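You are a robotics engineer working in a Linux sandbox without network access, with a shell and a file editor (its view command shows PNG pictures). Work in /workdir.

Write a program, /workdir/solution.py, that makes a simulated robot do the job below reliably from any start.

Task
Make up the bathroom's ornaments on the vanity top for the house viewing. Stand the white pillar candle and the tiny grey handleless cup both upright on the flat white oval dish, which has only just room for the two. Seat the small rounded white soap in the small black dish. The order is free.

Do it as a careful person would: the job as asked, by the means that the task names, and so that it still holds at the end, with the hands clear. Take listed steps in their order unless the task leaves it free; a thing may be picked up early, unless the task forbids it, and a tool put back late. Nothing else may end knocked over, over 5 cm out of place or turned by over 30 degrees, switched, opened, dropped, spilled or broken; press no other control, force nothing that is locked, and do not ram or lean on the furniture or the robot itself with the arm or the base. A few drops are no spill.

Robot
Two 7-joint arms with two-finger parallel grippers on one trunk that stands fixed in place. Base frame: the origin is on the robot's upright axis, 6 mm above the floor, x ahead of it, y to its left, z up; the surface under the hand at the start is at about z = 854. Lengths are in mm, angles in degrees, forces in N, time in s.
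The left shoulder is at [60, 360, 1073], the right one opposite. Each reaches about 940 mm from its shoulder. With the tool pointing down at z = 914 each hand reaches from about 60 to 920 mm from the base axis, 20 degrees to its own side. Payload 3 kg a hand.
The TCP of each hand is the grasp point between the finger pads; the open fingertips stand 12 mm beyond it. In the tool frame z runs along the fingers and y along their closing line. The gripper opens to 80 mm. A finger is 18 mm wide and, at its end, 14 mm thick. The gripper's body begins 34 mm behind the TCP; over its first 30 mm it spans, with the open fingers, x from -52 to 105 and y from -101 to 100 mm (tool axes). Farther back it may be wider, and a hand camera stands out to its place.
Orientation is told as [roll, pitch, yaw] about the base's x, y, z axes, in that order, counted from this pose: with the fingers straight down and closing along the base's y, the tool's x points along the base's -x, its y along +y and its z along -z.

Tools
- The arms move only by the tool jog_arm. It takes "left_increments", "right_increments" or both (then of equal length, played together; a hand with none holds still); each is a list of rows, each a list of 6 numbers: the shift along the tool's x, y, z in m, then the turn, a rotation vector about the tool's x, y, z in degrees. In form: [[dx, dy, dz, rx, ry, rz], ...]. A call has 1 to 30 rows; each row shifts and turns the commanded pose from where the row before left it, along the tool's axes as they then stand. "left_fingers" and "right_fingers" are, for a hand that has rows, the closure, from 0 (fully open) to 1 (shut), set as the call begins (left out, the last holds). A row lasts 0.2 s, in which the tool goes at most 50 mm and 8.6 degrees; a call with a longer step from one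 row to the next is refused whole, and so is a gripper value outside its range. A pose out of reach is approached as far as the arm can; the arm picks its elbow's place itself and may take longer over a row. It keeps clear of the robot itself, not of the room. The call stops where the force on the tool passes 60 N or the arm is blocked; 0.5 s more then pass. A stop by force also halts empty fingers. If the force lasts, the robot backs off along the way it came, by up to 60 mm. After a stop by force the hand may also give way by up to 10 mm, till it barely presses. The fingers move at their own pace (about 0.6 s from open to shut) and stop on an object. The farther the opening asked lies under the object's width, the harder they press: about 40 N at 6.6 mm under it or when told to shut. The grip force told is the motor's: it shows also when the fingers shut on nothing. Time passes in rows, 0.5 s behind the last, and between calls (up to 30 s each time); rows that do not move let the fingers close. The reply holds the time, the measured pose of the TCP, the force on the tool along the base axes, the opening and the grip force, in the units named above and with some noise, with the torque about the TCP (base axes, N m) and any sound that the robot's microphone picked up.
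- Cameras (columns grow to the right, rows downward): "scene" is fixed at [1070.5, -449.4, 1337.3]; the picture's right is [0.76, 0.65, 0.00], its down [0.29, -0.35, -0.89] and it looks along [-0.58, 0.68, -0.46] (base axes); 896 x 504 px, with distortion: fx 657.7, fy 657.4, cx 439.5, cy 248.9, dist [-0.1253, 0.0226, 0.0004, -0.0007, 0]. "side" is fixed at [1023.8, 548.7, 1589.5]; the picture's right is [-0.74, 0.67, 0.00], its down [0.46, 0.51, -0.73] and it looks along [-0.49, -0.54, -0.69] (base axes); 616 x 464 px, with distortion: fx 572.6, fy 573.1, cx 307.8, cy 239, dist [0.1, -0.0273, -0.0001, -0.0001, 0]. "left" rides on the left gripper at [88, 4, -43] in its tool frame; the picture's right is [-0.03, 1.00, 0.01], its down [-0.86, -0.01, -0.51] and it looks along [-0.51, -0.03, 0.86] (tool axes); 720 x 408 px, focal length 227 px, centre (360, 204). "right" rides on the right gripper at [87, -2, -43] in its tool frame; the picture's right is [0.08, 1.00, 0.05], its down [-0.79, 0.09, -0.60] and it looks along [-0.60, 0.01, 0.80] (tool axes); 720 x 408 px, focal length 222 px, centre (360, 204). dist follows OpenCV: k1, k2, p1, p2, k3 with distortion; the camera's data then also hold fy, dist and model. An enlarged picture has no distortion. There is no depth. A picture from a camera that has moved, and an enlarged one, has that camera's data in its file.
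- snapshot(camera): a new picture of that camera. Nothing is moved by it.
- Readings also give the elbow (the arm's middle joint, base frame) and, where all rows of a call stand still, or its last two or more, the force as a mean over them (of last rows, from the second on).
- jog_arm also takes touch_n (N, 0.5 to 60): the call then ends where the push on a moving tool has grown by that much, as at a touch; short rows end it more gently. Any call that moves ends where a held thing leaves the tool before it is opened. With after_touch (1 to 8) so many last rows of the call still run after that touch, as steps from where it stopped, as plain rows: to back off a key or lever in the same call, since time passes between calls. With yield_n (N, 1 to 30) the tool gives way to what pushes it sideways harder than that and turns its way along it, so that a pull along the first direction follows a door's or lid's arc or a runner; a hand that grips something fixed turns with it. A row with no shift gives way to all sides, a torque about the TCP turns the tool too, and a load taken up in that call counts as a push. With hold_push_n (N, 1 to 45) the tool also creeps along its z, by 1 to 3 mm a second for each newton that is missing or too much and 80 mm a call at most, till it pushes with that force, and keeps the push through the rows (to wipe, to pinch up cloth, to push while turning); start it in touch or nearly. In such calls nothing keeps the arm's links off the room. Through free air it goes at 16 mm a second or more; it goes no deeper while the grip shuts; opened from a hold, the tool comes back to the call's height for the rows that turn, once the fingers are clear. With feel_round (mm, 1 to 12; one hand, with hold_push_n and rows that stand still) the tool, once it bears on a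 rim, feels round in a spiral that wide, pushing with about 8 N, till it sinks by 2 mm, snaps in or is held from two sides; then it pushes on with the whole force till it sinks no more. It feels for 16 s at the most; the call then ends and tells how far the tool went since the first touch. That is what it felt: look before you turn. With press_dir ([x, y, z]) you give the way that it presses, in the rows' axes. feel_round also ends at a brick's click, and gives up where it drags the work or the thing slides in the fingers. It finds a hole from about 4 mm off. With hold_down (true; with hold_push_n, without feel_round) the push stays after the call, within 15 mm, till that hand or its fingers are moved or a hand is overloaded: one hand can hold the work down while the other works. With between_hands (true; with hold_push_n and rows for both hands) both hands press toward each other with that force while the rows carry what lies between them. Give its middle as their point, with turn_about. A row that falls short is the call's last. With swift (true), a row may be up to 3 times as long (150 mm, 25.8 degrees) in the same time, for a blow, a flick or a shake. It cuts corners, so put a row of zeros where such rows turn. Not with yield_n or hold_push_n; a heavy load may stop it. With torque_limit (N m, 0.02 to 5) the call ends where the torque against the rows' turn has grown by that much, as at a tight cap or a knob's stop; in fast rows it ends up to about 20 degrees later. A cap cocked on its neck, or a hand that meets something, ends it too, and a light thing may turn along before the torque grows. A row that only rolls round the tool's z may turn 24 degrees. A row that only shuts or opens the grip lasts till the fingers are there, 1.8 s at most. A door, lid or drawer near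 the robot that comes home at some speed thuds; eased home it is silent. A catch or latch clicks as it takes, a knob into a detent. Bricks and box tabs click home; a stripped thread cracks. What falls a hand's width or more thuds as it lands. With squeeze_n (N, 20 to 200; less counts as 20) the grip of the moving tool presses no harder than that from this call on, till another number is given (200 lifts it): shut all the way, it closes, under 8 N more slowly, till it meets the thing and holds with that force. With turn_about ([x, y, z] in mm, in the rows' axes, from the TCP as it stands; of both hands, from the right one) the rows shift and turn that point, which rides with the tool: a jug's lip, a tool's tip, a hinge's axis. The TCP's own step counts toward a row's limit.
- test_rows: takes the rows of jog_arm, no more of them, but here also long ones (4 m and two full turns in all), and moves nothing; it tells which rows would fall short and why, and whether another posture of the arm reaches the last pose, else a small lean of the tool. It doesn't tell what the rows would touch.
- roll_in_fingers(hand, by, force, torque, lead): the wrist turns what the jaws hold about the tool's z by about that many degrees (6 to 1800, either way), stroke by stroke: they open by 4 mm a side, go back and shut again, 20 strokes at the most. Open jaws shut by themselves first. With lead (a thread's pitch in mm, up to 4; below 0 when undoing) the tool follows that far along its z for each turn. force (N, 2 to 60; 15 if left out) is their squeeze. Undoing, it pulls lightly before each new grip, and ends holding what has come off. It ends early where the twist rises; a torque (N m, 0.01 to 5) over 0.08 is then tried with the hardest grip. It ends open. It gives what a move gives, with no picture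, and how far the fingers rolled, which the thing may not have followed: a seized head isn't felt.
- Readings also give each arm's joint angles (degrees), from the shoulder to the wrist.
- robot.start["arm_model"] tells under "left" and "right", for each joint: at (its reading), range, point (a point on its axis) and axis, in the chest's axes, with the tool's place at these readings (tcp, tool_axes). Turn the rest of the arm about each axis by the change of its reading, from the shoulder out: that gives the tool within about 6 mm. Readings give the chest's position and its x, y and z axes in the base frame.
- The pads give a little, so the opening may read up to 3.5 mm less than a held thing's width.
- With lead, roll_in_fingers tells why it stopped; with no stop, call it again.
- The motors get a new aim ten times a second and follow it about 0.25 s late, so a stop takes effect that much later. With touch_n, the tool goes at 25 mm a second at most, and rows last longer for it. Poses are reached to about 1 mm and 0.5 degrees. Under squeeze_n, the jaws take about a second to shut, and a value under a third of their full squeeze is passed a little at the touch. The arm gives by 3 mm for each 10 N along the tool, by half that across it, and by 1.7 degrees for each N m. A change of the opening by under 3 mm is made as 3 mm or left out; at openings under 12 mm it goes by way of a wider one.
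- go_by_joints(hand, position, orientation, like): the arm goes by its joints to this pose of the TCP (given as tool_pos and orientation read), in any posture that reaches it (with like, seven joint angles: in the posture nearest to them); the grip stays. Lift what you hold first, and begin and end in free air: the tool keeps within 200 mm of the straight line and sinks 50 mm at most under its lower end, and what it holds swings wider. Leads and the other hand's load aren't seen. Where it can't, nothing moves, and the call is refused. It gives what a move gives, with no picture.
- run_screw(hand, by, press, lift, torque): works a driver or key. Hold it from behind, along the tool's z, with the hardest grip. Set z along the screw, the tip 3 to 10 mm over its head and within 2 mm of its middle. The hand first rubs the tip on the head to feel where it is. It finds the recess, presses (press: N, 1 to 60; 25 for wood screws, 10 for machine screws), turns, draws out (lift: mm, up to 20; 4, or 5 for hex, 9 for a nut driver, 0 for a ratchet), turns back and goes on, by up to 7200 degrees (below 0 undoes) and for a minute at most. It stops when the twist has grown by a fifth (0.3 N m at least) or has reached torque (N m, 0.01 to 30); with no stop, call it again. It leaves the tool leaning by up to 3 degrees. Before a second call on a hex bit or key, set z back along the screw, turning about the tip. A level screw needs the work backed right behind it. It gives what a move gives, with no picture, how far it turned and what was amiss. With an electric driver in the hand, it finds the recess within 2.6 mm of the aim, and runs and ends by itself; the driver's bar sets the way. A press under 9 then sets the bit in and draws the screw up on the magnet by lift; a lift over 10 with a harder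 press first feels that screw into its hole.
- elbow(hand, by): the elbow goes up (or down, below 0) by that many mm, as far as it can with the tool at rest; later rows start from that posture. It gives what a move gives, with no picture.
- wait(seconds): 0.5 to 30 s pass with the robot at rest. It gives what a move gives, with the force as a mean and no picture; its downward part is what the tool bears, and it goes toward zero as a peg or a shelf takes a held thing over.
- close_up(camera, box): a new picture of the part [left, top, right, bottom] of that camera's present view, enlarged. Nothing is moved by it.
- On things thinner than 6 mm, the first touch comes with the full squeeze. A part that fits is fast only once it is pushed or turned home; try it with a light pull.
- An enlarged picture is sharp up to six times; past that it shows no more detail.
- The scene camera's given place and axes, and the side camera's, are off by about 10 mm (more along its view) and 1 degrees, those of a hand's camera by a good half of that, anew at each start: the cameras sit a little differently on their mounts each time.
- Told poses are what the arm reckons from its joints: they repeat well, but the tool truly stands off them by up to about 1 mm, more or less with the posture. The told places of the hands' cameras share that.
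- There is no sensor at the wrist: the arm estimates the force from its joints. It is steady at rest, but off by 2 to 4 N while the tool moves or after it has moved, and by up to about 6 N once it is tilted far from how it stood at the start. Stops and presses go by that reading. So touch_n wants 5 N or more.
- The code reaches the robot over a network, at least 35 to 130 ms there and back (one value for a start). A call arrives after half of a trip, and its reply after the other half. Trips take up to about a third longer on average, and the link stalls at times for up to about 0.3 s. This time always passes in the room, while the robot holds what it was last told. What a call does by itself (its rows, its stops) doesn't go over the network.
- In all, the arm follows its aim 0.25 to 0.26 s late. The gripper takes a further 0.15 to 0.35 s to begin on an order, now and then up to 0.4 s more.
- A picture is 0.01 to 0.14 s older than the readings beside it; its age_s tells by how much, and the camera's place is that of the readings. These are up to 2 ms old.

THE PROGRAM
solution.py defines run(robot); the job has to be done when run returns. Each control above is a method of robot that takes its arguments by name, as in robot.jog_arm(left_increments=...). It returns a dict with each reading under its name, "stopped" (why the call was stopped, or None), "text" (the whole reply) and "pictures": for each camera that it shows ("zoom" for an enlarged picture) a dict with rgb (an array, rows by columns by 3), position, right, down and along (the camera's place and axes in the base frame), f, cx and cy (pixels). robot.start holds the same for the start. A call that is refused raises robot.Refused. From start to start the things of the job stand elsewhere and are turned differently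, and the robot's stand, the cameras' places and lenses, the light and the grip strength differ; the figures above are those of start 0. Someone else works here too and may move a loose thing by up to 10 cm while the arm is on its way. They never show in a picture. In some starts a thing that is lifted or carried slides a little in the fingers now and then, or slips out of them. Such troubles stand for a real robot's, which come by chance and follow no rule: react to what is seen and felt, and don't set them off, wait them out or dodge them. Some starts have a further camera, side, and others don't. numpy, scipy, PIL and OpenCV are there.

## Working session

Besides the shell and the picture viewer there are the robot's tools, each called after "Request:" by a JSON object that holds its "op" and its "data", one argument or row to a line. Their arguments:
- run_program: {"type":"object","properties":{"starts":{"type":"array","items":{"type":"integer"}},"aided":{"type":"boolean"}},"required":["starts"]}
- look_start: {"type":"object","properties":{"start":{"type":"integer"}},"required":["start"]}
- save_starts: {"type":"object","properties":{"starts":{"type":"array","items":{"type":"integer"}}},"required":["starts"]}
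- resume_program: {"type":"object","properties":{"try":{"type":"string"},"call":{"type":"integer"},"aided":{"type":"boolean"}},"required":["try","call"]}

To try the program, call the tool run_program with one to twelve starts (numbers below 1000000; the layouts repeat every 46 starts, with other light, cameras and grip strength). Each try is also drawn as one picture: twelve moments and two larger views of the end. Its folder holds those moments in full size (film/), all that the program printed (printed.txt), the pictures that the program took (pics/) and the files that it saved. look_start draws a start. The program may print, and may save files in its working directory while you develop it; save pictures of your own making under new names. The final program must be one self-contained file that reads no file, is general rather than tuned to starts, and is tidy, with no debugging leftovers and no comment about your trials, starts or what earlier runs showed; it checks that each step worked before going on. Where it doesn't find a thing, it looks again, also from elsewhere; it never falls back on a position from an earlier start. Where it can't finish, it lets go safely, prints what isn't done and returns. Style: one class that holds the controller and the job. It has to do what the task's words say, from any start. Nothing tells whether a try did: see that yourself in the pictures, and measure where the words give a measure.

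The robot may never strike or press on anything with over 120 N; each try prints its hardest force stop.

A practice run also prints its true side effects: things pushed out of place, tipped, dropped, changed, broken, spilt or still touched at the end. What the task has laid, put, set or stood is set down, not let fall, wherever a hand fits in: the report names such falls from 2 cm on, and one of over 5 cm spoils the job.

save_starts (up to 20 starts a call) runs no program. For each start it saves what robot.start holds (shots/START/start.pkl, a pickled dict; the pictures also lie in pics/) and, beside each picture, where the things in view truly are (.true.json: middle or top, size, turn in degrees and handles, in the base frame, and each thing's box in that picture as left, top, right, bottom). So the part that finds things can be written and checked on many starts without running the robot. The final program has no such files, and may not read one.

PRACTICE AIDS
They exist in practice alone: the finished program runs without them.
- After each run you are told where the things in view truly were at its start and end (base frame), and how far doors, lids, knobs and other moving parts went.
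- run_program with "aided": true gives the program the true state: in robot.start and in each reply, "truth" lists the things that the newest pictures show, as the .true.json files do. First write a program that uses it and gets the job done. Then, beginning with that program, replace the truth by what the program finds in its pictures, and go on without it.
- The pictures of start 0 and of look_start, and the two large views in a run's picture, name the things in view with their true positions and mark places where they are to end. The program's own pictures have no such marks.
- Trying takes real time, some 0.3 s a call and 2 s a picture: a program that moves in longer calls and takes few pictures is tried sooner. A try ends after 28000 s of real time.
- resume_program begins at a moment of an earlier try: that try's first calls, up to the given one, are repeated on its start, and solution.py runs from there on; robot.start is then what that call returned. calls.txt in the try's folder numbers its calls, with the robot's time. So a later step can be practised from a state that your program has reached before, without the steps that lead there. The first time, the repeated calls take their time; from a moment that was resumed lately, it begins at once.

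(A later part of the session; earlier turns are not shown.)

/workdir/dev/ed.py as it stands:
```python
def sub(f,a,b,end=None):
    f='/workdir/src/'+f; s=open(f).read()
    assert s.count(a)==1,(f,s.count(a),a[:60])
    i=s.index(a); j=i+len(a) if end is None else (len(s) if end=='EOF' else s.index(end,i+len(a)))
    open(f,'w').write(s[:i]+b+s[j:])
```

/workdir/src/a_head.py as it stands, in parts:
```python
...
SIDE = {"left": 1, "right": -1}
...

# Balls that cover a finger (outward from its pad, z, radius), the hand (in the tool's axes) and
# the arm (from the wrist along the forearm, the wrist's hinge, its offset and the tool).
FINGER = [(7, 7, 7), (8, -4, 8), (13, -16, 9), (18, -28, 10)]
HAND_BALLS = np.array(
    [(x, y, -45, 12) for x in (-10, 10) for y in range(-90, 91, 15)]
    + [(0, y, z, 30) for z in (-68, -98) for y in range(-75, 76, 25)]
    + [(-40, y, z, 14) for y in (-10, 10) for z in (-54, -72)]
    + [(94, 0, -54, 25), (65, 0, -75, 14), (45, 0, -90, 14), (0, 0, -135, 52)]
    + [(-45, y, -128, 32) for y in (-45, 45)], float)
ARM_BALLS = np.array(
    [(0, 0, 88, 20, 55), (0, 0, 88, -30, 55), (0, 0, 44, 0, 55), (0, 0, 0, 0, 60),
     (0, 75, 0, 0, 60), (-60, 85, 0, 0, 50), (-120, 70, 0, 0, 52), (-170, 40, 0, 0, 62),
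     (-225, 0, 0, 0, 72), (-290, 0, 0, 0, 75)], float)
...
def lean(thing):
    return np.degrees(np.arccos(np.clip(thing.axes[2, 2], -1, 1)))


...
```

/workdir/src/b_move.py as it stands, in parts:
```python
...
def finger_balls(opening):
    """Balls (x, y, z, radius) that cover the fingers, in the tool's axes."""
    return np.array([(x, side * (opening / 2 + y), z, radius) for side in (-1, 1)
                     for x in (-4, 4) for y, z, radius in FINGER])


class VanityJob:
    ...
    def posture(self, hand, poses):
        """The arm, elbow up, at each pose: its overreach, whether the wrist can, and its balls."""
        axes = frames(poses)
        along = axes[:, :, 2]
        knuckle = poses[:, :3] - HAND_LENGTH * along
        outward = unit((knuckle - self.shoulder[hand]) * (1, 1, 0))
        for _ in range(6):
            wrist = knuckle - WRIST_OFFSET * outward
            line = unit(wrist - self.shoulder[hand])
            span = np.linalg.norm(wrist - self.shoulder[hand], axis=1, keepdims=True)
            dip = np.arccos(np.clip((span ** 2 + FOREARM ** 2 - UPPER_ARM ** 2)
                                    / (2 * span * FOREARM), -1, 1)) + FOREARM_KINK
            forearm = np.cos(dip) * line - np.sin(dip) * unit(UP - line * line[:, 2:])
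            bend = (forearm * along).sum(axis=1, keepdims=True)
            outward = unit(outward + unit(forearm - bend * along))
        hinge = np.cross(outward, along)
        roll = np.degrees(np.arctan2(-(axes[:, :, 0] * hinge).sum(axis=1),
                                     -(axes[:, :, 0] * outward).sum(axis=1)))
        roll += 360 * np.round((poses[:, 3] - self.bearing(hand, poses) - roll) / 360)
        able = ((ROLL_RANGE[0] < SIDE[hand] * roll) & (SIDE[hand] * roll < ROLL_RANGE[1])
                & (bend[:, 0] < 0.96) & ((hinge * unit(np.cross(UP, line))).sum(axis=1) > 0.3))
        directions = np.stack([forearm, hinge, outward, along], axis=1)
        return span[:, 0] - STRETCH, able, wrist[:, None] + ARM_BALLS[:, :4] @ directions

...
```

```bash
cd /workdir && cat src/d_job.py; cat dev/harness.py dev/build.sh dev/ed.py
```

```text
    def looks_right(self, thing, views):
        brightness, tint = self.tone(thing, views)
        if thing.name == "black dish" or (thing.name == "cup" and lean(thing) < 45):
            return brightness < -0.4 and tint < 0.45
        return brightness > -0.5 - (lean(thing) > 45) and tint < 0.2

    def refit(self, thing, views):
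        """Follow a known thing to where it stands now, if that is close to where it was."""
        found = self.fit(thing, views, ON_TOP[:3] if "dish" in thing.name else ANYHOW)
        near = np.linalg.norm(middle(found) - middle(thing)) < 12
        return found if near and found.edge > 0.5 and found.inside < 0.08 else None

    def search(self, name, views, free, seen, allowed):
        """The best match for a thing among the allowed cells, standing or else fallen over."""
        known = self.sizes.get(name)
        model = make_thing(name, (0, 0, 0), np.eye(3), (1, 1) if known is None else known)
        a, b, height = extent(model)
        yaws = [turn(UP * yaw) for yaw in range(0, 180, 15)]
        stances = [[changed(model, axes=axes) for axes in (yaws if a > b else yaws[:1])]]
        if name in ("candle", "cup"):
            rings = SHAPES[name][0]
            taper = np.degrees((rings[2][1] - rings[1][1]) / height)
            for way in (1, -1):
                tipped = [axes @ turn((0, way * (90 - taper), 0)) for axes in yaws]
                stances.append([changed(model, axes=axes,
                                        foot=UP * rings[1][1] - axes[:, 2] * (1, 1, 0) * height / 2)
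                                for axes in tipped])
        for other in self.things.values():
            if "dish" not in other.name:
                allowed = allowed & (distance_to(other, self.cells() + UP * 20) > 0)
        found = [self.fit(candidate, views, ON_TOP if known is None else ON_TOP[:3])
                 for models in stances
                 for candidate in self.candidates(models, free, seen, allowed, 4)]
        found = [thing for thing in found if thing.score > 1.1 and self.looks_right(thing, views)]
        return max(found, key=lambda thing: thing.score - 0.1 * (lean(thing) > 45), default=None)

    def survey(self, shift=0):
        """Look at the top from all round; find the things and map the rest."""
        views = []
        for row in SURVEY:
            for right, left in zip(row, row[::-1]):
                goals = {hand: np.array([x - shift, -SIDE[hand] * (y - shift), SURVEY_Z,
                                         -SIDE[hand] * yaw, tilt])
                         for hand, (x, y, yaw, tilt) in (("left", left), ("right", right))}
                self.glide(goals, 5)
                views += [self.photograph(hand) for hand in SIDE]
        self.take_stock(views)

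    def take_stock(self, views):
        if self.pattern is None:
            self.calibrate(views, 45)
        self.calibrate(views, 6)
        self.pattern = [(0, 0) for _ in LAYERS]
        self.mark_bare(views)
        free, seen = self.carve(views, TALLEST)
        for name, thing in list(self.things.items()):
            self.note(name, self.refit(thing, views))
        for name in SHAPES:
            if name not in self.things:
                self.note(name, self.search(name, views, free, seen, self.cells()[..., 0] < 1020))
        self.map_obstacles(free, seen)

    def note(self, name, thing):
        self.things.pop(name, None)
        if thing:
            self.things[name] = thing
            self.sizes[name] = thing.scale

    def look(self, hand):
        view = self.photograph(hand, 3)
        self.register(view)
        self.mark_bare([view])
        return view

    # ---- Planning ----

    def risk(self, hand, poses, opening, things, target=None, load=None):
        """A cost for each pose that grows as the robot nears anything; infinite where it can't be."""
        overreach, able, arm = self.posture(hand, poses)
        cost = np.where(able & (overreach < 1), np.maximum(overreach + 20, 0) / 20, np.inf)
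        ok = np.isfinite(cost)
        balls = np.vstack([HAND_BALLS, finger_balls(opening)])
        if load:
            balls = np.vstack([balls, np.pad(surface(load, 8), ((0, 0), (0, 1)))])
        centres = poses[ok, None, :3] + balls[:, :3] @ frames(poses)[ok].transpose(0, 2, 1)
        centres = np.concatenate([centres, arm[ok]], axis=1)
        radii = np.r_[balls[:, 3], ARM_BALLS[:, 4]]
        room = ndimage.map_coordinates(self.room, np.moveaxis(self.voxels(centres), -1, 0),
                                       order=1, mode="nearest")
        gaps = [(room - radii - 2) / 2, centres[..., 2] - self.top - radii]
        gaps += [distance_to(thing, centres) - radii for thing in things]
        if target:
            gaps.append((distance_to(target, centres) - radii)[:, :len(HAND_BALLS)])
        for gap in gaps:
            gap = gap.min(axis=1)
            cost[ok] += np.where(gap > 1, 20 * np.exp(-np.maximum(gap, 0) / 3.5), np.inf)
        return cost

    def poses_at(self, hand, point, yaws, tilt):
        """Poses at a point for every turn of the wrist that gives one of the yaws, modulo 180."""
        yaws = np.add.outer(np.mod(yaws, 180), (-360, -180, 0, 180)).ravel()
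        rolls = SIDE[hand] * (yaws - self.bearing(hand, point))
        return np.array([(*point, yaw, tilt)
                         for yaw in yaws[(rolls > ROLL_RANGE[0] - 30) & (rolls < ROLL_RANGE[1] + 30)]])

    def grasps(self, hand, thing, others):
        """For each way to hold a thing: the height of the grip on it, the tilt at which it then
        stands upright, and the poses with their costs."""
        a, b, height = extent(thing)
        lying = lean(thing) > 45 and thing.name != "soap"
        axis = thing.axes[:, 2] if lying else UP
        lengthwise = thing.axes[:, 2 if lying else 0]
        heading = np.degrees(np.arctan2(lengthwise[1], lengthwise[0]))
        ways = []
        for share, tilt in product(GRIP_HEIGHTS[thing.name][lying], TILTS[lying]):
            point = middle(thing) + axis * (share - 0.5) * height
            poses = self.poses_at(hand, point, heading + np.arange(0, 1 if lying else 180, 15), tilt)
            costs = self.risk(hand, poses, 2 * a + APPROACH_GAP, others, thing) + (tilt / 25) ** 2
            costs += (a > b) * 1.5 * np.abs(np.sin(np.radians(2 * (poses[:, 3] - heading))))
            costs += (a > b) * 1.0 * np.abs(np.sin(np.radians(poses[:, 3] - heading)))
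            held = axis @ frames(poses)
            uprights = np.round(np.degrees(np.arctan2(held[:, 0], -held[:, 2])))
            for upright in np.unique(uprights[np.isfinite(costs) & (np.abs(uprights) < 75)]):
                chosen = (uprights == upright) & np.isfinite(costs)
                ways.append((share * height, upright, poses[chosen], costs[chosen]))
        return ways

    def placings(self, hand, thing, point, tilt, others):
        """The poses at which a thing can be let go with the tool at a point, and their costs."""
        poses = self.poses_at(hand, point, np.arange(0, 180, 10), tilt)
        return poses, self.risk(hand, poses, 2 * extent(thing)[0] + RELEASE_GAP, others)

    def plan_move(self, thing, foot, others):
        """The cheapest way for one hand to stand a thing on the foot point."""
        best = SimpleNamespace(cost=np.inf)
        for hand in SIDE:
            for height, tilt, grasps, grasp_costs in self.grasps(hand, thing, others):
                if grasp_costs.min() >= best.cost:
                    continue
                places, costs = self.placings(hand, thing, foot + UP * height, tilt, others)
                costs = (np.add.outer(grasp_costs, costs)
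                         + np.abs(np.subtract.outer(grasps[:, 3], places[:, 3])) / 200)
                if costs.min() < best.cost:
                    best = SimpleNamespace(cost=costs.min(), name=thing.name, hand=hand, spot=None,
                                           grasp=grasps[costs.min(axis=1).argmin()])
        return best

    def free_spots(self, others, near, count, room=None):
        """Roomy points of the top, well apart and not far from a given one."""
        cells = self.cells()
        room = np.min([self.elbow_room if room is None else np.minimum(room, self.elbow_room)]
                      + [distance_to(other, cells + UP * 8) for other in others], axis=0)
        worth = np.minimum(room, 110) - 0.2 * np.linalg.norm(cells[..., :2] - near, axis=-1)
        worth[room < 45] = -np.inf
        spots = []
        while len(spots) < count and np.isfinite(worth.max()):
            spots.append(cells[np.unravel_index(worth.argmax(), worth.shape)])
            worth[np.linalg.norm(cells - spots[-1], axis=-1) < 90] = -np.inf
        return spots

    def plan_thing(self, thing, others):
        """The next move of a thing: home, or to a spot from where it can be taken better."""
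        home = self.home(thing.name)
        best = self.plan_move(thing, home, others)
        if best.cost > RELAY_COST + 4:
            for spot in self.free_spots(others, (640, 0), 4):
                first = self.plan_move(thing, spot, others)
                if first.cost + RELAY_COST < best.cost:
                    onward = self.plan_move(changed(thing, foot=spot, axes=np.eye(3)), home, others)
                    if first.cost + RELAY_COST + onward.cost < best.cost:
                        best = changed(first, cost=first.cost + RELAY_COST + onward.cost, spot=spot)
        return best

    def plan_next(self, names):
        """The first move of the cheapest order, which also settles the candle's end of its dish."""
        options = []
        for end in self.open_ends():
            self.candle_end, plans = end, {}
            for order in permutations(names):
                moves = []
                for count, name in enumerate(order):
                    done = frozenset(order[:count])
                    if (name, done) not in plans:
                        others = [changed(thing, foot=self.home(other), axes=np.eye(3))
                                  if other in done else thing
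                                  for other, thing in self.things.items() if other != name]
                        plans[name, done] = self.plan_thing(self.things[name], others)
                    moves.append(plans[name, done])
                if np.isfinite(moves[0].cost):
                    options.append((sum(min(move.cost, 1000) for move in moves), end, moves[0]))
        if not options:
            raise RuntimeError("no clear way to the " + " or the ".join(names))
        _, self.candle_end, move = min(options, key=lambda option: option[0])
        return move

    def travel(self, hand, goal):
        """Go to a pose by the lowest and straightest of some ways that is well clear."""
        start, load = self.pose(hand), self.hold and self.hold.thing
        across = unit(np.r_[start[1] - goal[1], goal[0] - start[0], 0, 0, 0])
        floor = min(max(start[2], goal[2]), SURVEY_Z)
        options = []
        for level, swerve in product(np.arange(floor, SURVEY_Z + 90, 30), (0, -90, 90, -180, 180)):
            over = [raised(pose, level - pose[2]) for pose in (start, goal)]
            corners = [start, over[0], (over[0] + over[1]) / 2 + swerve * across, over[1], goal]
            path = self.within_reach(hand, polyline(corners, 20 if load else 30))
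            risks = self.risk(hand, path, self.opening(hand), self.things.values(), load=load)
            options.append((risks.sum() + (level - floor) / 40 + abs(swerve) / 90, path))
        cost, path = min(options, key=lambda option: option[0])
        if np.isinf(cost):
            raise RuntimeError(f"no clear way for the {hand} hand")
        self.follow({hand: path}, 4)

    # ---- The job ----

    def in_dish(self, name):
        """A thing's foot in the axes of its dish."""
        dish = self.things[HOMES[name]]
        return (self.things[name].foot - dish.foot) @ dish.axes

    def open_ends(self):
        """The ends of the oval dish (1, -1) that the candle may still take."""
        for name, way in (("candle", 1), ("cup", -1)):
            if self.seated(name):
                return [way * np.sign(self.in_dish(name)[0])]
        return [1, -1]

    def home(self, name):
        """The point of its dish's floor on which a thing is to stand."""
        dish = self.things[HOMES[name]]
        along = self.candle_end * SEATS[name] * extent(dish)[0]
        return dish.foot + dish.axes @ (along, 0, DISH_FLOOR)

    def seated(self, name):
        if name not in self.things or HOMES[name] not in self.things:
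            return False
        thing, dish = self.things[name], self.things[HOMES[name]]
        if name == "soap":
            return np.linalg.norm((middle(thing) - dish.foot)[:2]) < 9
        along, across, _ = self.in_dish(name)
        miss = np.hypot(abs(along) - abs(SEATS[name]) * extent(dish)[0], across)
        return miss < 5 and lean(thing) < 4

    def held(self):
        """The held thing in the base frame."""
        position, axes = self.tool(self.hold.hand)
        thing = self.hold.thing
        return changed(thing, foot=position + axes @ thing.foot, axes=axes @ thing.axes)

    def in_hand(self, hand, thing):
        position, axes = self.tool(hand)
        return changed(thing, foot=(thing.foot - position) @ axes, axes=axes.T @ thing.axes)

    def pick(self, move):
        hand, thing = move.hand, self.things[move.name]
        a, b, height = extent(thing)
        self.park(*(other for other in SIDE if other != hand))
        self.set_fingers(hand, 2 * a + APPROACH_GAP)
        self.travel(hand, raised(move.grasp, HOVER))
        found = self.refit(thing, [self.look(hand)])
        if not found or np.linalg.norm((middle(found) - middle(thing))[:2]) > 5:
            raise RuntimeError(f"the {thing.name} is no longer where it was")
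        self.go(hand, raised(move.grasp, 45), rest=0)
        self.go(hand, move.grasp, 5, touch_n=15)
        self.set_fingers(hand, 0)
        if not min(2 * b, height) - 9 < self.opening(hand) < 2 * a + 4:
            raise RuntimeError(f"the fingers missed the {thing.name}")
        gripped = self.in_hand(hand, self.things.pop(thing.name))
        gripped.foot[1] -= middle(gripped)[1]
        self.hold = SimpleNamespace(hand=hand, thing=gripped, width=self.opening(hand))
        self.go(hand, raised(move.grasp, 25), 8)

    def pose_to_stand(self, foot, yaw):
        """The pose of the tool at which the held thing stands upright on the foot point."""
        thing = self.hold.thing
        tilt = np.degrees(np.arctan2(thing.axes[0, 2], -thing.axes[2, 2]))
        pose = np.r_[foot, yaw, tilt]
        pose[:3] -= frames(pose) @ thing.foot
        return pose

    def bring_over(self, foot):
        """Carry the held thing to above the foot point; return the yaw chosen for it."""
        hand, rough = self.hold.hand, self.pose_to_stand(foot, 0)
        poses, costs = self.placings(hand, self.hold.thing, np.r_[foot[:2], rough[2]], rough[4],
                                     self.things.values())
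        costs += np.abs(poses[:, 3] - self.pose(hand)[3]) / 200
        if np.isinf(costs.min()):
            raise RuntimeError(f"no room to set the {self.hold.thing.name} down")
        yaw = poses[costs.argmin(), 3]
        self.travel(hand, raised(self.pose_to_stand(foot, yaw), 35))
        return yaw

    def set_down(self, foot, yaw):
        hand, pose = self.hold.hand, self.pose_to_stand(foot, yaw)
        self.go(hand, raised(pose, 14), 8, rest=3)
        touched = self.jog({hand: np.linspace(raised(pose, 13), raised(pose, -6), 13)}, touch_n=5)
        self.check_grip()
        self.release()

    def release(self):
        hand, thing, self.hold = self.hold.hand, self.held(), None
        self.set_fingers(hand, 2 * extent(thing)[0] + RELEASE_GAP)
        self.things[thing.name] = thing
        self.go(hand, raised(self.pose(hand), 50), 10, rest=4)

    def transfer(self, move):
        self.pick(move)
        foot = self.home(move.name) if move.spot is None else move.spot
        yaw = self.bring_over(foot)
        view = self.look(move.hand)
        self.set_down(foot, yaw)
        self.look(move.hand)

    def recover(self):
        if self.hold:
            spot = self.free_spots(self.things.values(), self.pose(self.hold.hand)[:2], 1)[0]
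            self.set_down(spot, self.bring_over(spot))

    def run(self):
        for _ in range(3):
            try:
                self.survey()
                if all(map(self.seated, HOMES)):
                    break
                for _ in range(6):
                    names = [name for name, dish in HOMES.items()
                             if name in self.things and dish in self.things and not self.seated(name)]
                    if names:
                        self.transfer(self.plan_next(names))
            except RuntimeError as trouble:
                print(f"Looking again: {trouble}.")
                self.recover()
        self.park(*SIDE)


def run(robot):
    VanityJob(robot).run()


import pickle as _pk, time as _tm
np.set_printoptions(suppress=True, linewidth=220, precision=1)
_N={'oval dish':'oval candle dish','black dish':'small soap dish','candle':'pillar candle','cup':'votive cup','soap':'guest soap'}
_f=[None]
def _L(*a):
    print(*a,file=_f[0],flush=True)
def _d(t):
    if t is None: return 'None'
    return f"{t.name} mid {middle(t)} yaw {np.degrees(np.arctan2(t.axes[1,0],t.axes[0,0])):.0f} lean {lean(t):.1f} sc {t.scale[0]:.2f},{t.scale[1]:.2f} e{t.edge:.2f} o{t.outside:.2f} i{t.inside:.2f}"
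class _Rec:
    def __init__(s,r): s.r=r; s.start=r.start; s.Refused=r.Refused; s.log=[]; s.truth={}; s.job=None; s.up(r.start,False)
    def up(s,rep,say=True):
        for t in rep.get('truth') or []:
            if 'centre' not in t: continue
            o=s.truth.get(t['name']); s.truth[t['name']]=t
            held=s.job and s.job.hold and _N[s.job.hold.thing.name]==t['name']
            if held and 'clock' in rep:
                h=s.job.hold.hand; R=Rotation.from_euler('xyz',rep[h+'_orientation'],degrees=True).as_matrix()@TOOL_DOWN
                _L('     T held',t['name'],(np.array(t['centre'])-rep[h+'_tool_pos'])@R,'tilt',t.get('tilt'),'z',t.get('foot_top_z'),'belief',middle(s.job.hold.thing))
            elif o and not held and (np.linalg.norm(np.subtract(o['centre'],t['centre']))>1.5 or abs(o.get('tilt',0)-t.get('tilt',0))>1):
                _L('     T MOVED',len(s.log),t['name'],o['centre'],'->',t['centre'],'tilt',t.get('tilt'))
    def __getattr__(s,n):
        def call(**k):
            try: rep=getattr(s.r,n)(**k)
            except s.Refused as e:
                _L('REFUSED',n,e); raise
            s.log.append((n,k,{a:({c:{x:y for x,y in p.items() if x!='rgb'} for c,p in b.items()} if a=='pictures' else b) for a,b in rep.items()}))
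            if n=='jog_arm':
                hs=[h for h in SIDE if h+'_increments' in k]
                if len(hs)==1 or rep['stopped']:
                    for h in hs: _L(f"   #{len(s.log)} {rep['clock']} {h[0]} n{len(k[h+'_increments'])}",rep[h+'_tool_pos'],rep[h+'_orientation'],'F',rep[h+'_ft_force'],'gap',rep[h+'_finger_gap'],rep[h+'_grip_force'],rep['stopped'] or '',[l for l in rep['text'].split('\n') if not l.startswith(('left','right','chest','clock'))] or '')
            s.up(rep)
            return rep
        return call
class _Dev(VanityJob):
    def err(s,t):
        u=s.robot.truth.get(_N[t.name]) if t else None
        return f" ERR {middle(t)-u['centre']} tilt {u['tilt']}" if u else ''
    def note(s,name,thing):
        _L('note',name,_d(thing)+s.err(thing)); super().note(name,thing)
    def fit(s,thing,views,*a,**k):
        r=super().fit(thing,views,*a,**k)
        if len(views)<4: _L('  fit1',_d(r),'moved',middle(r)-middle(thing),s.err(r))
        return r
    def take_stock(s,views):
        t=_tm.time(); _L('STOCK at',len(s.robot.log)); super().take_stock(views); _L('top',round(s.top,1),'took',round(_tm.time()-t),{n:(bool(s.seated(n)),s.in_dish(n)) for n in HOMES if n in s.things and HOMES[n] in s.things})
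    def plan_next(s,names):
        t=_tm.time(); m=super().plan_next(names); _L('PLAN',m.name,m.hand,round(m.cost,1),m.grasp,'spot',m.spot,'took',round(_tm.time()-t)); return m
    def recover(s,*a):
        import sys; _L('TROUBLE',sys.exc_info()[1]); return super().recover(*a)
def run(robot):
    _f[0]=open('dev.txt','w')
    r=_Rec(robot); j=r.job=_Dev(r)
    try: j.run()
    finally:
        _pk.dump(({k:v for k,v in robot.start.items() if k!='pictures'},r.log),open('calls.pkl','wb'))
#!/bin/bash
cd /workdir; cat src/a_head.py src/b_move.py src/c_see.py src/d_job.py > dev/sol.py
if [ "$1" = final ]; then cp dev/sol.py solution.py; else cat dev/sol.py dev/harness.py $1 > solution.py; fi
python3 -m py_compile solution.py
def sub(f,a,b,end=None):
    f='/workdir/src/'+f; s=open(f).read()
    assert s.count(a)==1,(f,s.count(a),a[:60])
    i=s.index(a); j=i+len(a) if end is None else (len(s) if end=='EOF' else s.index(end,i+len(a)))
    open(f,'w').write(s[:i]+b+s[j:])
```

```bash
cd /workdir/dev && cat > /tmp/e.py <<'E'
from ed import sub
sub('a_head.py','''# Balls that cover a finger (outward from its pad, z, radius), the hand (in the tool's axes) and
# the arm (from the wrist along the forearm, the wrist's hinge, its offset and the tool).''','''# Balls that cover a finger (outward from its pad, z, radius), the left hand (in the tool's axes)
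# and its arm (from the wrist along the forearm, the wrist's hinge, its offset and the tool).''')
sub('a_head.py','''    + [(-45, y, -128, 32) for y in (-45, 45)], float)''','''    + [(x, 62, -125, 30) for x in (-15, 15)], float)''')
sub('a_head.py','''(0, 0, 0, 0, 60),
''','''(0, -10, 0, 0, 60),
''')
sub('b_move.py','np.stack([forearm, hinge, outward, along], axis=1)','np.stack([forearm, -SIDE[hand] * hinge, outward, along], axis=1)')
sub('d_job.py','np.vstack([HAND_BALLS, finger_balls(opening)])','np.vstack([HAND_BALLS * (1, SIDE[hand], 1, 1), finger_balls(opening)])')
E
cp /tmp/e.py e_.py && python3 e_.py && ./build.sh; cat off.py; ls ../runs | head -50
```

```text
import sys,pickle,glob,time,cv2,numpy as np,os
np.set_printoptions(suppress=True,linewidth=200,precision=2)
src=open('/workdir/src/a_head.py').read()+"\nclass Job:\n    pass\n"+open('/workdir/src/c_see.py').read()
exec(compile(src,'sol','exec'))
NAMES={'oval dish':'oval candle dish','black dish':'small soap dish','candle':'pillar candle','cup':'votive cup','soap':'guest soap'}
class Fake:
    def __init__(s,run):
        s.log=pickle.load(open(run+'/log.pkl','rb')); s.files=iter(sorted(glob.glob(run+'/pics/*_zoom.png'))); s.p=iter([p for e in s.log for p in e['pics']])
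        s.truth={}
        for e in s.log: s.truth.update(e['truth'])
    def close_up(s,camera,box): return {'pictures':{'zoom':dict(next(s.p),rgb=cv2.imread(next(s.files))[...,::-1])}}
def prep(run):
    j=Job(); j.robot=Fake(run); j.top=860.; j.mount={h:np.zeros(6) for h in SIDE}; j.pattern=[(0,0),(0,0)]; j.things={}
    T=[time.time()]
    views=[j.photograph(e['hand']) for e in j.robot.log]; T+=[time.time()]
    j.calibrate(views,40); j.calibrate(views,6);T+=[time.time()]
    j.mark_bare(views);T+=[time.time()]
    free,seen=j.carve(views,TALLEST);T+=[time.time()]
    print(run,'top',round(j.top,1),j.robot.truth['pillar candle']['foot_top_z'][0],np.diff(T))
    return j,views,free,seen
if __name__=='__main__':
  ims=[]
  for run in sys.argv[1:]:
    j,views,free,seen=prep(run); found={}
    for name in SHAPES:
        t=j.robot.truth[NAMES[name]]
        yaws={'oval dish':range(0,180,15),'black dish':range(0,180,30),'soap':(0,60,120)}.get(name,[0])
        c=j.candidates([make_thing(name,(0,0,0),turn(UP*y)) for y in yaws],free,seen,j.cells()[...,0]<1000,4)
        F=np.diag([5,5,0,0,0,.3,.04,.04])
        c=sorted([j.fit(x,views,F) for x in c],key=lambda x:-x.score)
        def d(x): return f"{middle(x)-t['centre']} {(np.degrees(np.arctan2(x.axes[1,0],x.axes[0,0]))-t['yaw']+90)%180-90:.0f} {x.scale} e{x.edge:.2f} o{x.outside:.2f} i{x.inside:.2f} {np.array(j.tone(x,views))}"
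        print(' ',name,d(c[0]),'||',' '.join(f'{x.score:.2f}' for x in c))
        found[name]=min(c,key=lambda x:np.linalg.norm(middle(x)-t['centre']))
    j.things=found; t0=time.time(); j.map_obstacles(free,seen)
    H=(j.room==0).sum(0)*4
    im=cv2.resize(cv2.applyColorMap(np.clip(H*255/280,0,255).astype(np.uint8),cv2.COLORMAP_TURBO),None,fx=2,fy=2,interpolation=0)
    for n,t in j.robot.truth.items():
        if 'foot_top_z' in t and t['foot_top_z'][1]>j.top:
            r,c=((np.array(t['centre'][:2])-MAP_ORIGIN)/4).astype(int)
            if 0<=r<190 and 0<=c<350: cv2.putText(im,f"{t['foot_top_z'][1]-j.top:.0f}/{H[r,c]}",(2*c,2*r),0,.4,(255,255,255)); cv2.circle(im,(2*c,2*r),2,(255,255,255))
    ims.append(im); del views
  from mont import mont
  mont(ims,'dev/m1.jpg',2,700)
002_start0
004_start1
004_start12
004_start17
004_start3
004_start4
004_start7
```

Request:
{"op": "run_program", "data": {
  "starts": [2,3],
  "aided": true
}}

```text
start 2: the program crashed; ended at 52 s after 120 calls; force stops 0; side effects: none; picture: runs/005_start2/film.png
truly, at the start (base frame, mm): pillar candle middle [758.0, 415.0, 900.0], turned -153.0 degrees; oval candle dish middle [758.0, 167.0, 867.0], turned 91.0 degrees; votive cup middle [603.0, -217.0, 888.0], turned 163.0 degrees; guest soap middle [587.0, -318.0, 880.0], turned 85.0 degrees; guest soap dish top [765.0, -97.0, 865.0], turned 116.0 degrees; small soap dish middle [765.0, -97.0, 867.0], turned 116.0 degrees; wide-tooth comb middle [885.0, -170.0, 864.0], turned 73.0 degrees; hair dryer middle [930.0, -414.0, 892.0], turned 86.0 degrees
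truly, at the end (base frame, mm): pillar candle middle [758.0, 415.0, 900.0], turned -153.0 degrees; oval candle dish middle [758.0, 167.0, 867.0], turned 91.0 degrees; votive cup middle [603.0, -217.0, 888.0], turned 163.0 degrees; guest soap middle [587.0, -318.0, 880.0], turned 85.0 degrees; guest soap dish top [765.0, -97.0, 865.0], turned 116.0 degrees; measuring jug middle [910.0, 395.0, 934.0], turned -93.0 degrees; small soap dish middle [765.0, -97.0, 867.0], turned 116.0 degrees; sponge middle [911.0, 540.0, 878.0]; wide-tooth comb middle [885.0, -170.0, 864.0], turned 73.0 degrees; toilet roll middle [988.0, -193.0, 909.0], turned -2.0 degrees; spray bottle trigger middle [1157.0, 420.0, 1087.0], turned to -0.0 degrees (shut 0.0, open 20.0); rinsing cup middle [932.0, 668.0, 901.0], turned -175.0 degrees; rubber duck middle [1058.0, 507.0, 899.0], turned -135.0 degrees; face cloth middle [989.0, 123.0, 864.0], its own corners [[1126.0, -33.0, 864.0], [1143.0, 249.0, 866.0], [860.0, 271.0, 864.0], [842.0, -10.0, 866.0]], 100% lying open; nail brush middle [1070.0, 636.0, 878.0], turned 105.0 degrees; hair dryer middle [930.0, -414.0, 892.0], turned 86.0 degrees
truly, parts that move: hair dryer switch slides from 0 (shut) to 18 (open) mm: -0 at the start, -0 to -0 on the way, -0 at the end; spray bottle trigger turns from 0 (shut) to 20 (open) degrees: -0 at the start, -0 to -0 on the way, -0 at the end
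Traceback (most recent call last):
  File "solution.py", line 1047, in run
    try: j.run()
         ~~~~~^^
  File "solution.py", line 983, in run
    self.transfer(self.plan_next(names))
                  ~~~~~~~~~~~~~~^^^^^^^
  File "solution.py", line 1041, in plan_next
    t=_tm.time(); m=super().plan_next(names); _L('PLAN',m.name,m.hand,round(m.cost,1),m.grasp,'spot',m.spot,'took',round(_tm.time()-t)); return m
                    ~~~~~~~~~~~~~~~~~^^^^^^^
  File "solution.py", line 842, in plan_next
    plans[name, done] = self.plan_thing(self.things[name], others)
                        ~~~~~~~~~~~~~~~^^^^^^^^^^^^^^^^^^^^^^^^^^^
  File "solution.py", line 819, in plan_thing
    best = self.plan_move(thing, home, others)
  File "solution.py", line 792, in plan_move
    for height, tilt, grasps, grasp_costs in self.grasps(hand, thing, others):
                                             ~~~~~~~~~~~^^^^^^^^^^^^^^^^^^^^^
  File "solution.py", line 770, in grasps
    for share, tilt in product(GRIP_HEIGHTS[thing.name][lying], TILTS[lying]):
                               ~~~~~~~~~~~~~~~~~~~~~~~~^^^^^^^
TypeError: tuple indices must be integers or slices, not numpy.bool

start 3: the program crashed; ended at 46 s after 120 calls; force stops 0; side effects: none; picture: runs/005_start3/film.png
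truly, at the start (base frame, mm): pillar candle middle [577.0, 21.0, 902.0], turned -14.0 degrees; oval candle dish middle [707.0, 75.0, 870.0], turned 124.0 degrees; votive cup middle [692.0, 200.0, 890.0], turned -4.0 degrees; guest soap middle [626.0, -357.0, 883.0], turned 42.0 degrees; guest soap dish top [748.0, -293.0, 868.0], turned 3.0 degrees; lid middle [601.0, -146.0, 1066.0], turned 143.0 degrees; mouthwash bottle middle [601.0, -146.0, 971.0], turned 143.0 degrees; small soap dish middle [748.0, -293.0, 870.0], turned 3.0 degrees; hair dryer middle [936.0, -437.0, 894.0], turned 90.0 degrees
truly, at the end (base frame, mm): pillar candle middle [577.0, 21.0, 902.0], turned -14.0 degrees; oval candle dish middle [707.0, 75.0, 870.0], turned 124.0 degrees; votive cup middle [692.0, 200.0, 890.0], turned -4.0 degrees; guest soap middle [626.0, -357.0, 883.0], turned 42.0 degrees; guest soap dish top [748.0, -293.0, 868.0], turned 3.0 degrees; lid middle [601.0, -146.0, 1066.0], turned 143.0 degrees; measuring jug middle [912.0, 362.0, 937.0], turned -31.0 degrees; mouthwash bottle middle [601.0, -146.0, 971.0], turned 143.0 degrees; sponge middle [796.0, 521.0, 880.0]; spray bottle trigger middle [1098.0, 413.0, 1089.0], turned to -0.0 degrees (shut 0.0, open 20.0); rinsing cup middle [855.0, 643.0, 904.0], turned -171.0 degrees; wide-tooth comb middle [910.0, -187.0, 867.0], turned -98.0 degrees; rubber duck middle [993.0, 491.0, 902.0], turned -131.0 degrees; small soap dish middle [748.0, -293.0, 870.0], turned 3.0 degrees; nail brush middle [995.0, 621.0, 881.0], turned 109.0 degrees; face cloth middle [953.0, 103.0, 867.0], its own corners [[1102.0, -41.0, 867.0], [1098.0, 241.0, 868.0], [813.0, 242.0, 867.0], [817.0, -40.0, 869.0]], 100% lying open
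truly, parts that move: spray bottle trigger turns from 0 (shut) to 20 (open) degrees: -0 at the start, -0 to -0 on the way, -0 at the end; hair dryer switch slides from 0 (shut) to 18 (open) mm: -0 at the start, -0 to -0 on the way, -0 at the end; top left vanity drawer slides from 0 (shut) to 615 (open) mm: 0 at the start, 0 to 0 on the way, 0 at the end
Traceback (most recent call last):
  File "solution.py", line 1047, in run
    try: j.run()
         ~~~~~^^
  File "solution.py", line 983, in run
    self.transfer(self.plan_next(names))
                  ~~~~~~~~~~~~~~^^^^^^^
  File "solution.py", line 1041, in plan_next
    t=_tm.time(); m=super().plan_next(names); _L('PLAN',m.name,m.hand,round(m.cost,1),m.grasp,'spot',m.spot,'took',round(_tm.time()-t)); return m
                    ~~~~~~~~~~~~~~~~~^^^^^^^
  File "solution.py", line 842, in plan_next
    plans[name, done] = self.plan_thing(self.things[name], others)
                        ~~~~~~~~~~~~~~~^^^^^^^^^^^^^^^^^^^^^^^^^^^
  File "solution.py", line 819, in plan_thing
    best = self.plan_move(thing, home, others)
  File "solution.py", line 792, in plan_move
    for height, tilt, grasps, grasp_costs in self.grasps(hand, thing, others):
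                                             ~~~~~~~~~~~^^^^^^^^^^^^^^^^^^^^^
  File "solution.py", line 770, in grasps
    for share, tilt in product(GRIP_HEIGHTS[thing.name][lying], TILTS[lying]):
                               ~~~~~~~~~~~~~~~~~~~~~~~~^^^^^^^
TypeError: tuple indices must be integers or slices, not numpy.bool
```

```bash
cd /workdir/dev && grep -n "SIDE\[hand\] \* hinge\|HAND_BALLS \* " ../src/*.py; cat > e_.py <<'E'
from ed import sub
sub('a_head.py','''    return np.degrees(np.arccos(np.clip(thing.axes[2, 2], -1, 1)))''','''    return float(np.degrees(np.arccos(np.clip(thing.axes[2, 2], -1, 1))))''')
E
python3 e_.py; ./build.sh
cat > replay.py <<'E'
"""Replay a run's recorded replies through the present solution.py (with harness). Stops when the calls diverge in kind."""
import sys,pickle,glob,cv2,os,numpy as np
class End(BaseException): pass
class Fake:
    class Refused(Exception): pass
    def __init__(s,run):
        s.start,log=pickle.load(open(run+'/calls.pkl','rb')); s.it=iter(log); s.files=iter(sorted(glob.glob(os.path.abspath(run)+'/pics/*_zoom.png'),key=lambda f:int(os.path.basename(f).split('_')[0])))
    def __getattr__(s,n):
        def call(**k):
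            try: m,kk,rep=next(s.it)
            except StopIteration: raise End('log over')
            if m!=n: raise End(f'diverged {m} vs {n}')
            if n=='close_up': rep['pictures']['zoom']['rgb']=cv2.imread(next(s.files))[...,::-1]
            return rep
        return call
def load():
    g={'__name__':'sol'}; exec(compile(open('/workdir/solution.py').read(),'solution.py','exec'),g); return g
if __name__=='__main__':
    g=load(); runs=[os.path.abspath(r) for r in sys.argv[1:]]
    os.makedirs('/tmp/rp',exist_ok=True); os.chdir('/tmp/rp')
    for run in runs:
        try: g['run'](Fake(run))
        except End as e: print(run,e)
        print(open('dev.txt').read())
E
cd ..; cat runs/005_start2/dev.txt; ls runs/005_start2/pics | wc -l; time python3 dev/replay.py runs/005_start3
```

```text
../src/b_move.py:86:        directions = np.stack([forearm, -SIDE[hand] * hinge, outward, along], axis=1)
../src/d_job.py:83:        balls = np.vstack([HAND_BALLS * (1, SIDE[hand], 1, 1), finger_balls(opening)])
   #1 1.0 l n2 [527.1, 187.2, 1176.1] [-0.1, 0.0, 0.0] F [2.4, 1.9, 0.3] gap 80.0 0.1  
   #2 2.2 r n3 [537.0, -232.9, 1175.5] [0.0, 0.0, 0.0] F [0.0, 0.0, 0.5] gap 80.0 0.0  
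STOCK at 120
note oval dish oval dish mid [757.4 166.8 866.5] yaw 90 lean 0.0 sc 1.00,0.98 e0.72 o0.88 i0.00 ERR [-0.6 -0.2 -0.5] tilt 0
note black dish black dish mid [765.3 -96.9 866.5] yaw 116 lean 0.0 sc 1.00,0.96 e0.91 o0.92 i0.00 ERR [ 0.3  0.1 -0.5] tilt 0
note candle candle mid [758.2 415.  896.8] yaw -1 lean 0.0 sc 1.01,0.99 e0.69 o0.80 i0.00 ERR [ 0.2 -0.  -3.2] tilt 0
note cup cup mid [ 603.4 -217.2  886.7] yaw -2 lean 0.0 sc 0.99,0.98 e0.78 o0.91 i0.00 ERR [ 0.4 -0.2 -1.3] tilt 0
note soap soap mid [ 586.8 -318.6  879.3] yaw 68 lean 0.0 sc 1.03,0.98 e0.65 o0.89 i0.00 ERR [-0.2 -0.6 -0.7] tilt 0
top 861.2 took 15 {'cup': (False, array([-383. ,  156.6,    0. ])), 'candle': (False, array([248.2,  -2.5,   0. ])), 'soap': (False, array([-119.3,  258.5,    0. ]))}
224
/workdir/runs/005_start3 log over
   #1 1.2 l n3 [512.9, 163.2, 1174.7] [0.0, 0.0, 0.0] F [0.7, -0.8, -1.9] gap 80.0 0.0  
   #2 2.2 r n2 [543.6, -318.9, 1175.2] [0.0, -0.1, 0.0] F [-1.2, 0.9, -1.2] gap 80.0 0.0  
STOCK at 120
note oval dish oval dish mid [706.8  75.7 869.4] yaw 124 lean 0.0 sc 1.00,0.98 e0.78 o0.84 i0.00 ERR [-0.2  0.7 -0.6] tilt 0
note black dish black dish mid [ 748.3 -293.1  869.5] yaw 3 lean 0.0 sc 0.98,1.00 e0.86 o0.82 i0.00 ERR [ 0.3 -0.1 -0.5] tilt 0
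note candle candle mid [577.   21.5 900.3] yaw 2 lean 0.0 sc 1.01,1.01 e0.66 o0.84 i0.00 ERR [-0.   0.5 -1.7] tilt 0
note cup cup mid [691.8 200.1 889.3] yaw 0 lean 0.0 sc 0.98,0.97 e0.76 o0.84 i0.00 ERR [-0.2  0.1 -0.7] tilt 0
note soap soap mid [ 626.2 -356.5  882.2] yaw 45 lean 0.0 sc 1.02,0.98 e0.62 o0.90 i0.00 ERR [ 0.2  0.5 -0.8] tilt 0
top 864.0 took 18 {'cup': (False, array([111.3, -57.5,   0. ])), 'candle': (False, array([ 28.2, 137.8,   0. ])), 'soap': (False, array([-125. ,  -57.5,    0. ]))}
PLAN cup left 0.1 [ 691.8  200.1  907.6 -119.7    0. ] spot None took 1

real	0m22.142s
user	0m22.098s
sys	0m0.918s
```

Request:
{"op": "run_program", "data": {
  "starts": [2,3,5],
  "aided": true
}}

```text
start 2: the program ran to its end; ended at 364 s after 493 calls; force stops 0; side effects: none; picture: runs/006_start2/film.png
truly, at the start (base frame, mm): pillar candle middle [758.0, 415.0, 900.0], turned -153.0 degrees; oval candle dish middle [758.0, 167.0, 867.0], turned 91.0 degrees; votive cup middle [603.0, -217.0, 888.0], turned 163.0 degrees; guest soap middle [587.0, -318.0, 880.0], turned 85.0 degrees; guest soap dish top [765.0, -97.0, 865.0], turned 116.0 degrees; small soap dish middle [765.0, -97.0, 867.0], turned 116.0 degrees; wide-tooth comb middle [885.0, -170.0, 864.0], turned 73.0 degrees; hair dryer middle [930.0, -414.0, 892.0], turned 86.0 degrees
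truly, at the end (base frame, mm): pillar candle middle [760.0, 145.0, 904.0], turned -156.0 degrees; oval candle dish middle [758.0, 167.0, 867.0], turned 91.0 degrees; votive cup middle [757.0, 197.0, 892.0], turned 138.0 degrees; guest soap middle [537.0, -257.0, 881.0], turned 68.0 degrees; guest soap dish top [765.0, -97.0, 865.0], turned 116.0 degrees
truly, parts that move: hair dryer switch slides from 0 (shut) to 18 (open) mm: -0 at the start, -0 to -0 on the way, -0 at the end; spray bottle trigger turns from 0 (shut) to 20 (open) degrees: -0 at the start, -0 to -0 on the way, -0 at the end; top left vanity drawer slides from 0 (shut) to 615 (open) mm: 0 at the start, 0 to 0 on the way, 0 at the end; second left vanity drawer slides from 0 (shut) to 615 (open) mm: 0 at the start, 0 to 0 on the way, 0 at the end; top right vanity drawer slides from 0 (shut) to 615 (open) mm: 0 at the start, 0 to 0 on the way, 0 at the end; second right vanity drawer slides from 0 (shut) to 615 (open) mm: 0 at the start, 0 to 0 on the way, 0 at the end
Looking again: the cup slipped out of the fingers.
Looking again: the soap slipped out of the fingers.
Looking again: the soap slipped out of the fingers.

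start 3: the program ran to its end; ended at 225 s after 357 calls; force stops 0; side effects: none; picture: runs/006_start3/film.png
truly, at the start (base frame, mm): pillar candle middle [577.0, 21.0, 902.0], turned -14.0 degrees; oval candle dish middle [707.0, 75.0, 870.0], turned 124.0 degrees; votive cup middle [692.0, 200.0, 890.0], turned -4.0 degrees; guest soap middle [626.0, -357.0, 883.0], turned 42.0 degrees; guest soap dish top [748.0, -293.0, 868.0], turned 3.0 degrees; lid middle [601.0, -146.0, 1066.0], turned 143.0 degrees; mouthwash bottle middle [601.0, -146.0, 971.0], turned 143.0 degrees; small soap dish middle [748.0, -293.0, 870.0], turned 3.0 degrees; hair dryer middle [936.0, -437.0, 894.0], turned 90.0 degrees
truly, at the end (base frame, mm): pillar candle middle [719.0, 58.0, 906.0], turned -12.0 degrees; oval candle dish middle [707.0, 75.0, 870.0], turned 124.0 degrees; votive cup middle [691.0, 100.0, 894.0], turned -5.0 degrees; guest soap middle [748.0, -293.0, 887.0], turned 2.0 degrees; guest soap dish top [748.0, -293.0, 868.0], turned 3.0 degrees; lid middle [601.0, -146.0, 1066.0], turned 143.0 degrees; mouthwash bottle middle [601.0, -146.0, 971.0], turned 143.0 degrees
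truly, parts that move: spray bottle trigger turns from 0 (shut) to 20 (open) degrees: -0 at the start, -0 to -0 on the way, -0 at the end; hair dryer switch slides from 0 (shut) to 18 (open) mm: -0 at the start, -0 to -0 on the way, -0 at the end; top left vanity drawer slides from 0 (shut) to 615 (open) mm: 0 at the start, 0 to 0 on the way, 0 at the end; second left vanity drawer slides from 0 (shut) to 615 (open) mm: 0 at the start, 0 to 0 on the way, 0 at the end; top right vanity drawer slides from 0 (shut) to 615 (open) mm: 0 at the start, 0 to 0 on the way, 0 at the end; second right vanity drawer slides from 0 (shut) to 615 (open) mm: 0 at the start, 0 to 0 on the way, 0 at the end

start 5: the program ran to its end; ended at 261 s after 359 calls; force stops 0; side effects: none; picture: runs/006_start5/film.png
truly, at the start (base frame, mm): pillar candle middle [751.0, -43.0, 889.0], turned 25.0 degrees; oval candle dish middle [792.0, 141.0, 856.0], turned 31.0 degrees; votive cup middle [665.0, 270.0, 876.0], turned 73.0 degrees; guest soap middle [825.0, -148.0, 869.0], turned -122.0 degrees; guest soap dish top [611.0, -70.0, 854.0], turned 108.0 degrees; small soap dish middle [611.0, -70.0, 856.0], turned 108.0 degrees
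truly, at the end (base frame, mm): pillar candle middle [812.0, 153.0, 893.0], turned 49.0 degrees; oval candle dish middle [793.0, 141.0, 856.0], turned 31.0 degrees; votive cup middle [767.0, 126.0, 880.0], turned 71.0 degrees; guest soap middle [612.0, -70.0, 873.0], turned -71.0 degrees; guest soap dish top [612.0, -70.0, 854.0], turned 108.0 degrees
truly, parts that move: hair dryer switch slides from 0 (shut) to 18 (open) mm: -0 at the start, -0 to -0 on the way, -0 at the end; spray bottle trigger turns from 0 (shut) to 20 (open) degrees: -0 at the start, -0 to -0 on the way, -0 at the end; top left vanity drawer slides from 0 (shut) to 615 (open) mm: 0 at the start, 0 to 0 on the way, 0 at the end; second left vanity drawer slides from 0 (shut) to 615 (open) mm: 0 at the start, 0 to 0 on the way, 0 at the end; top right vanity drawer slides from 0 (shut) to 615 (open) mm: 0 at the start, 0 to 0 on the way, 0 at the end; second right vanity drawer slides from 0 (shut) to 615 (open) mm: 0 at the start, 0 to 0 on the way, 0 at the end
```

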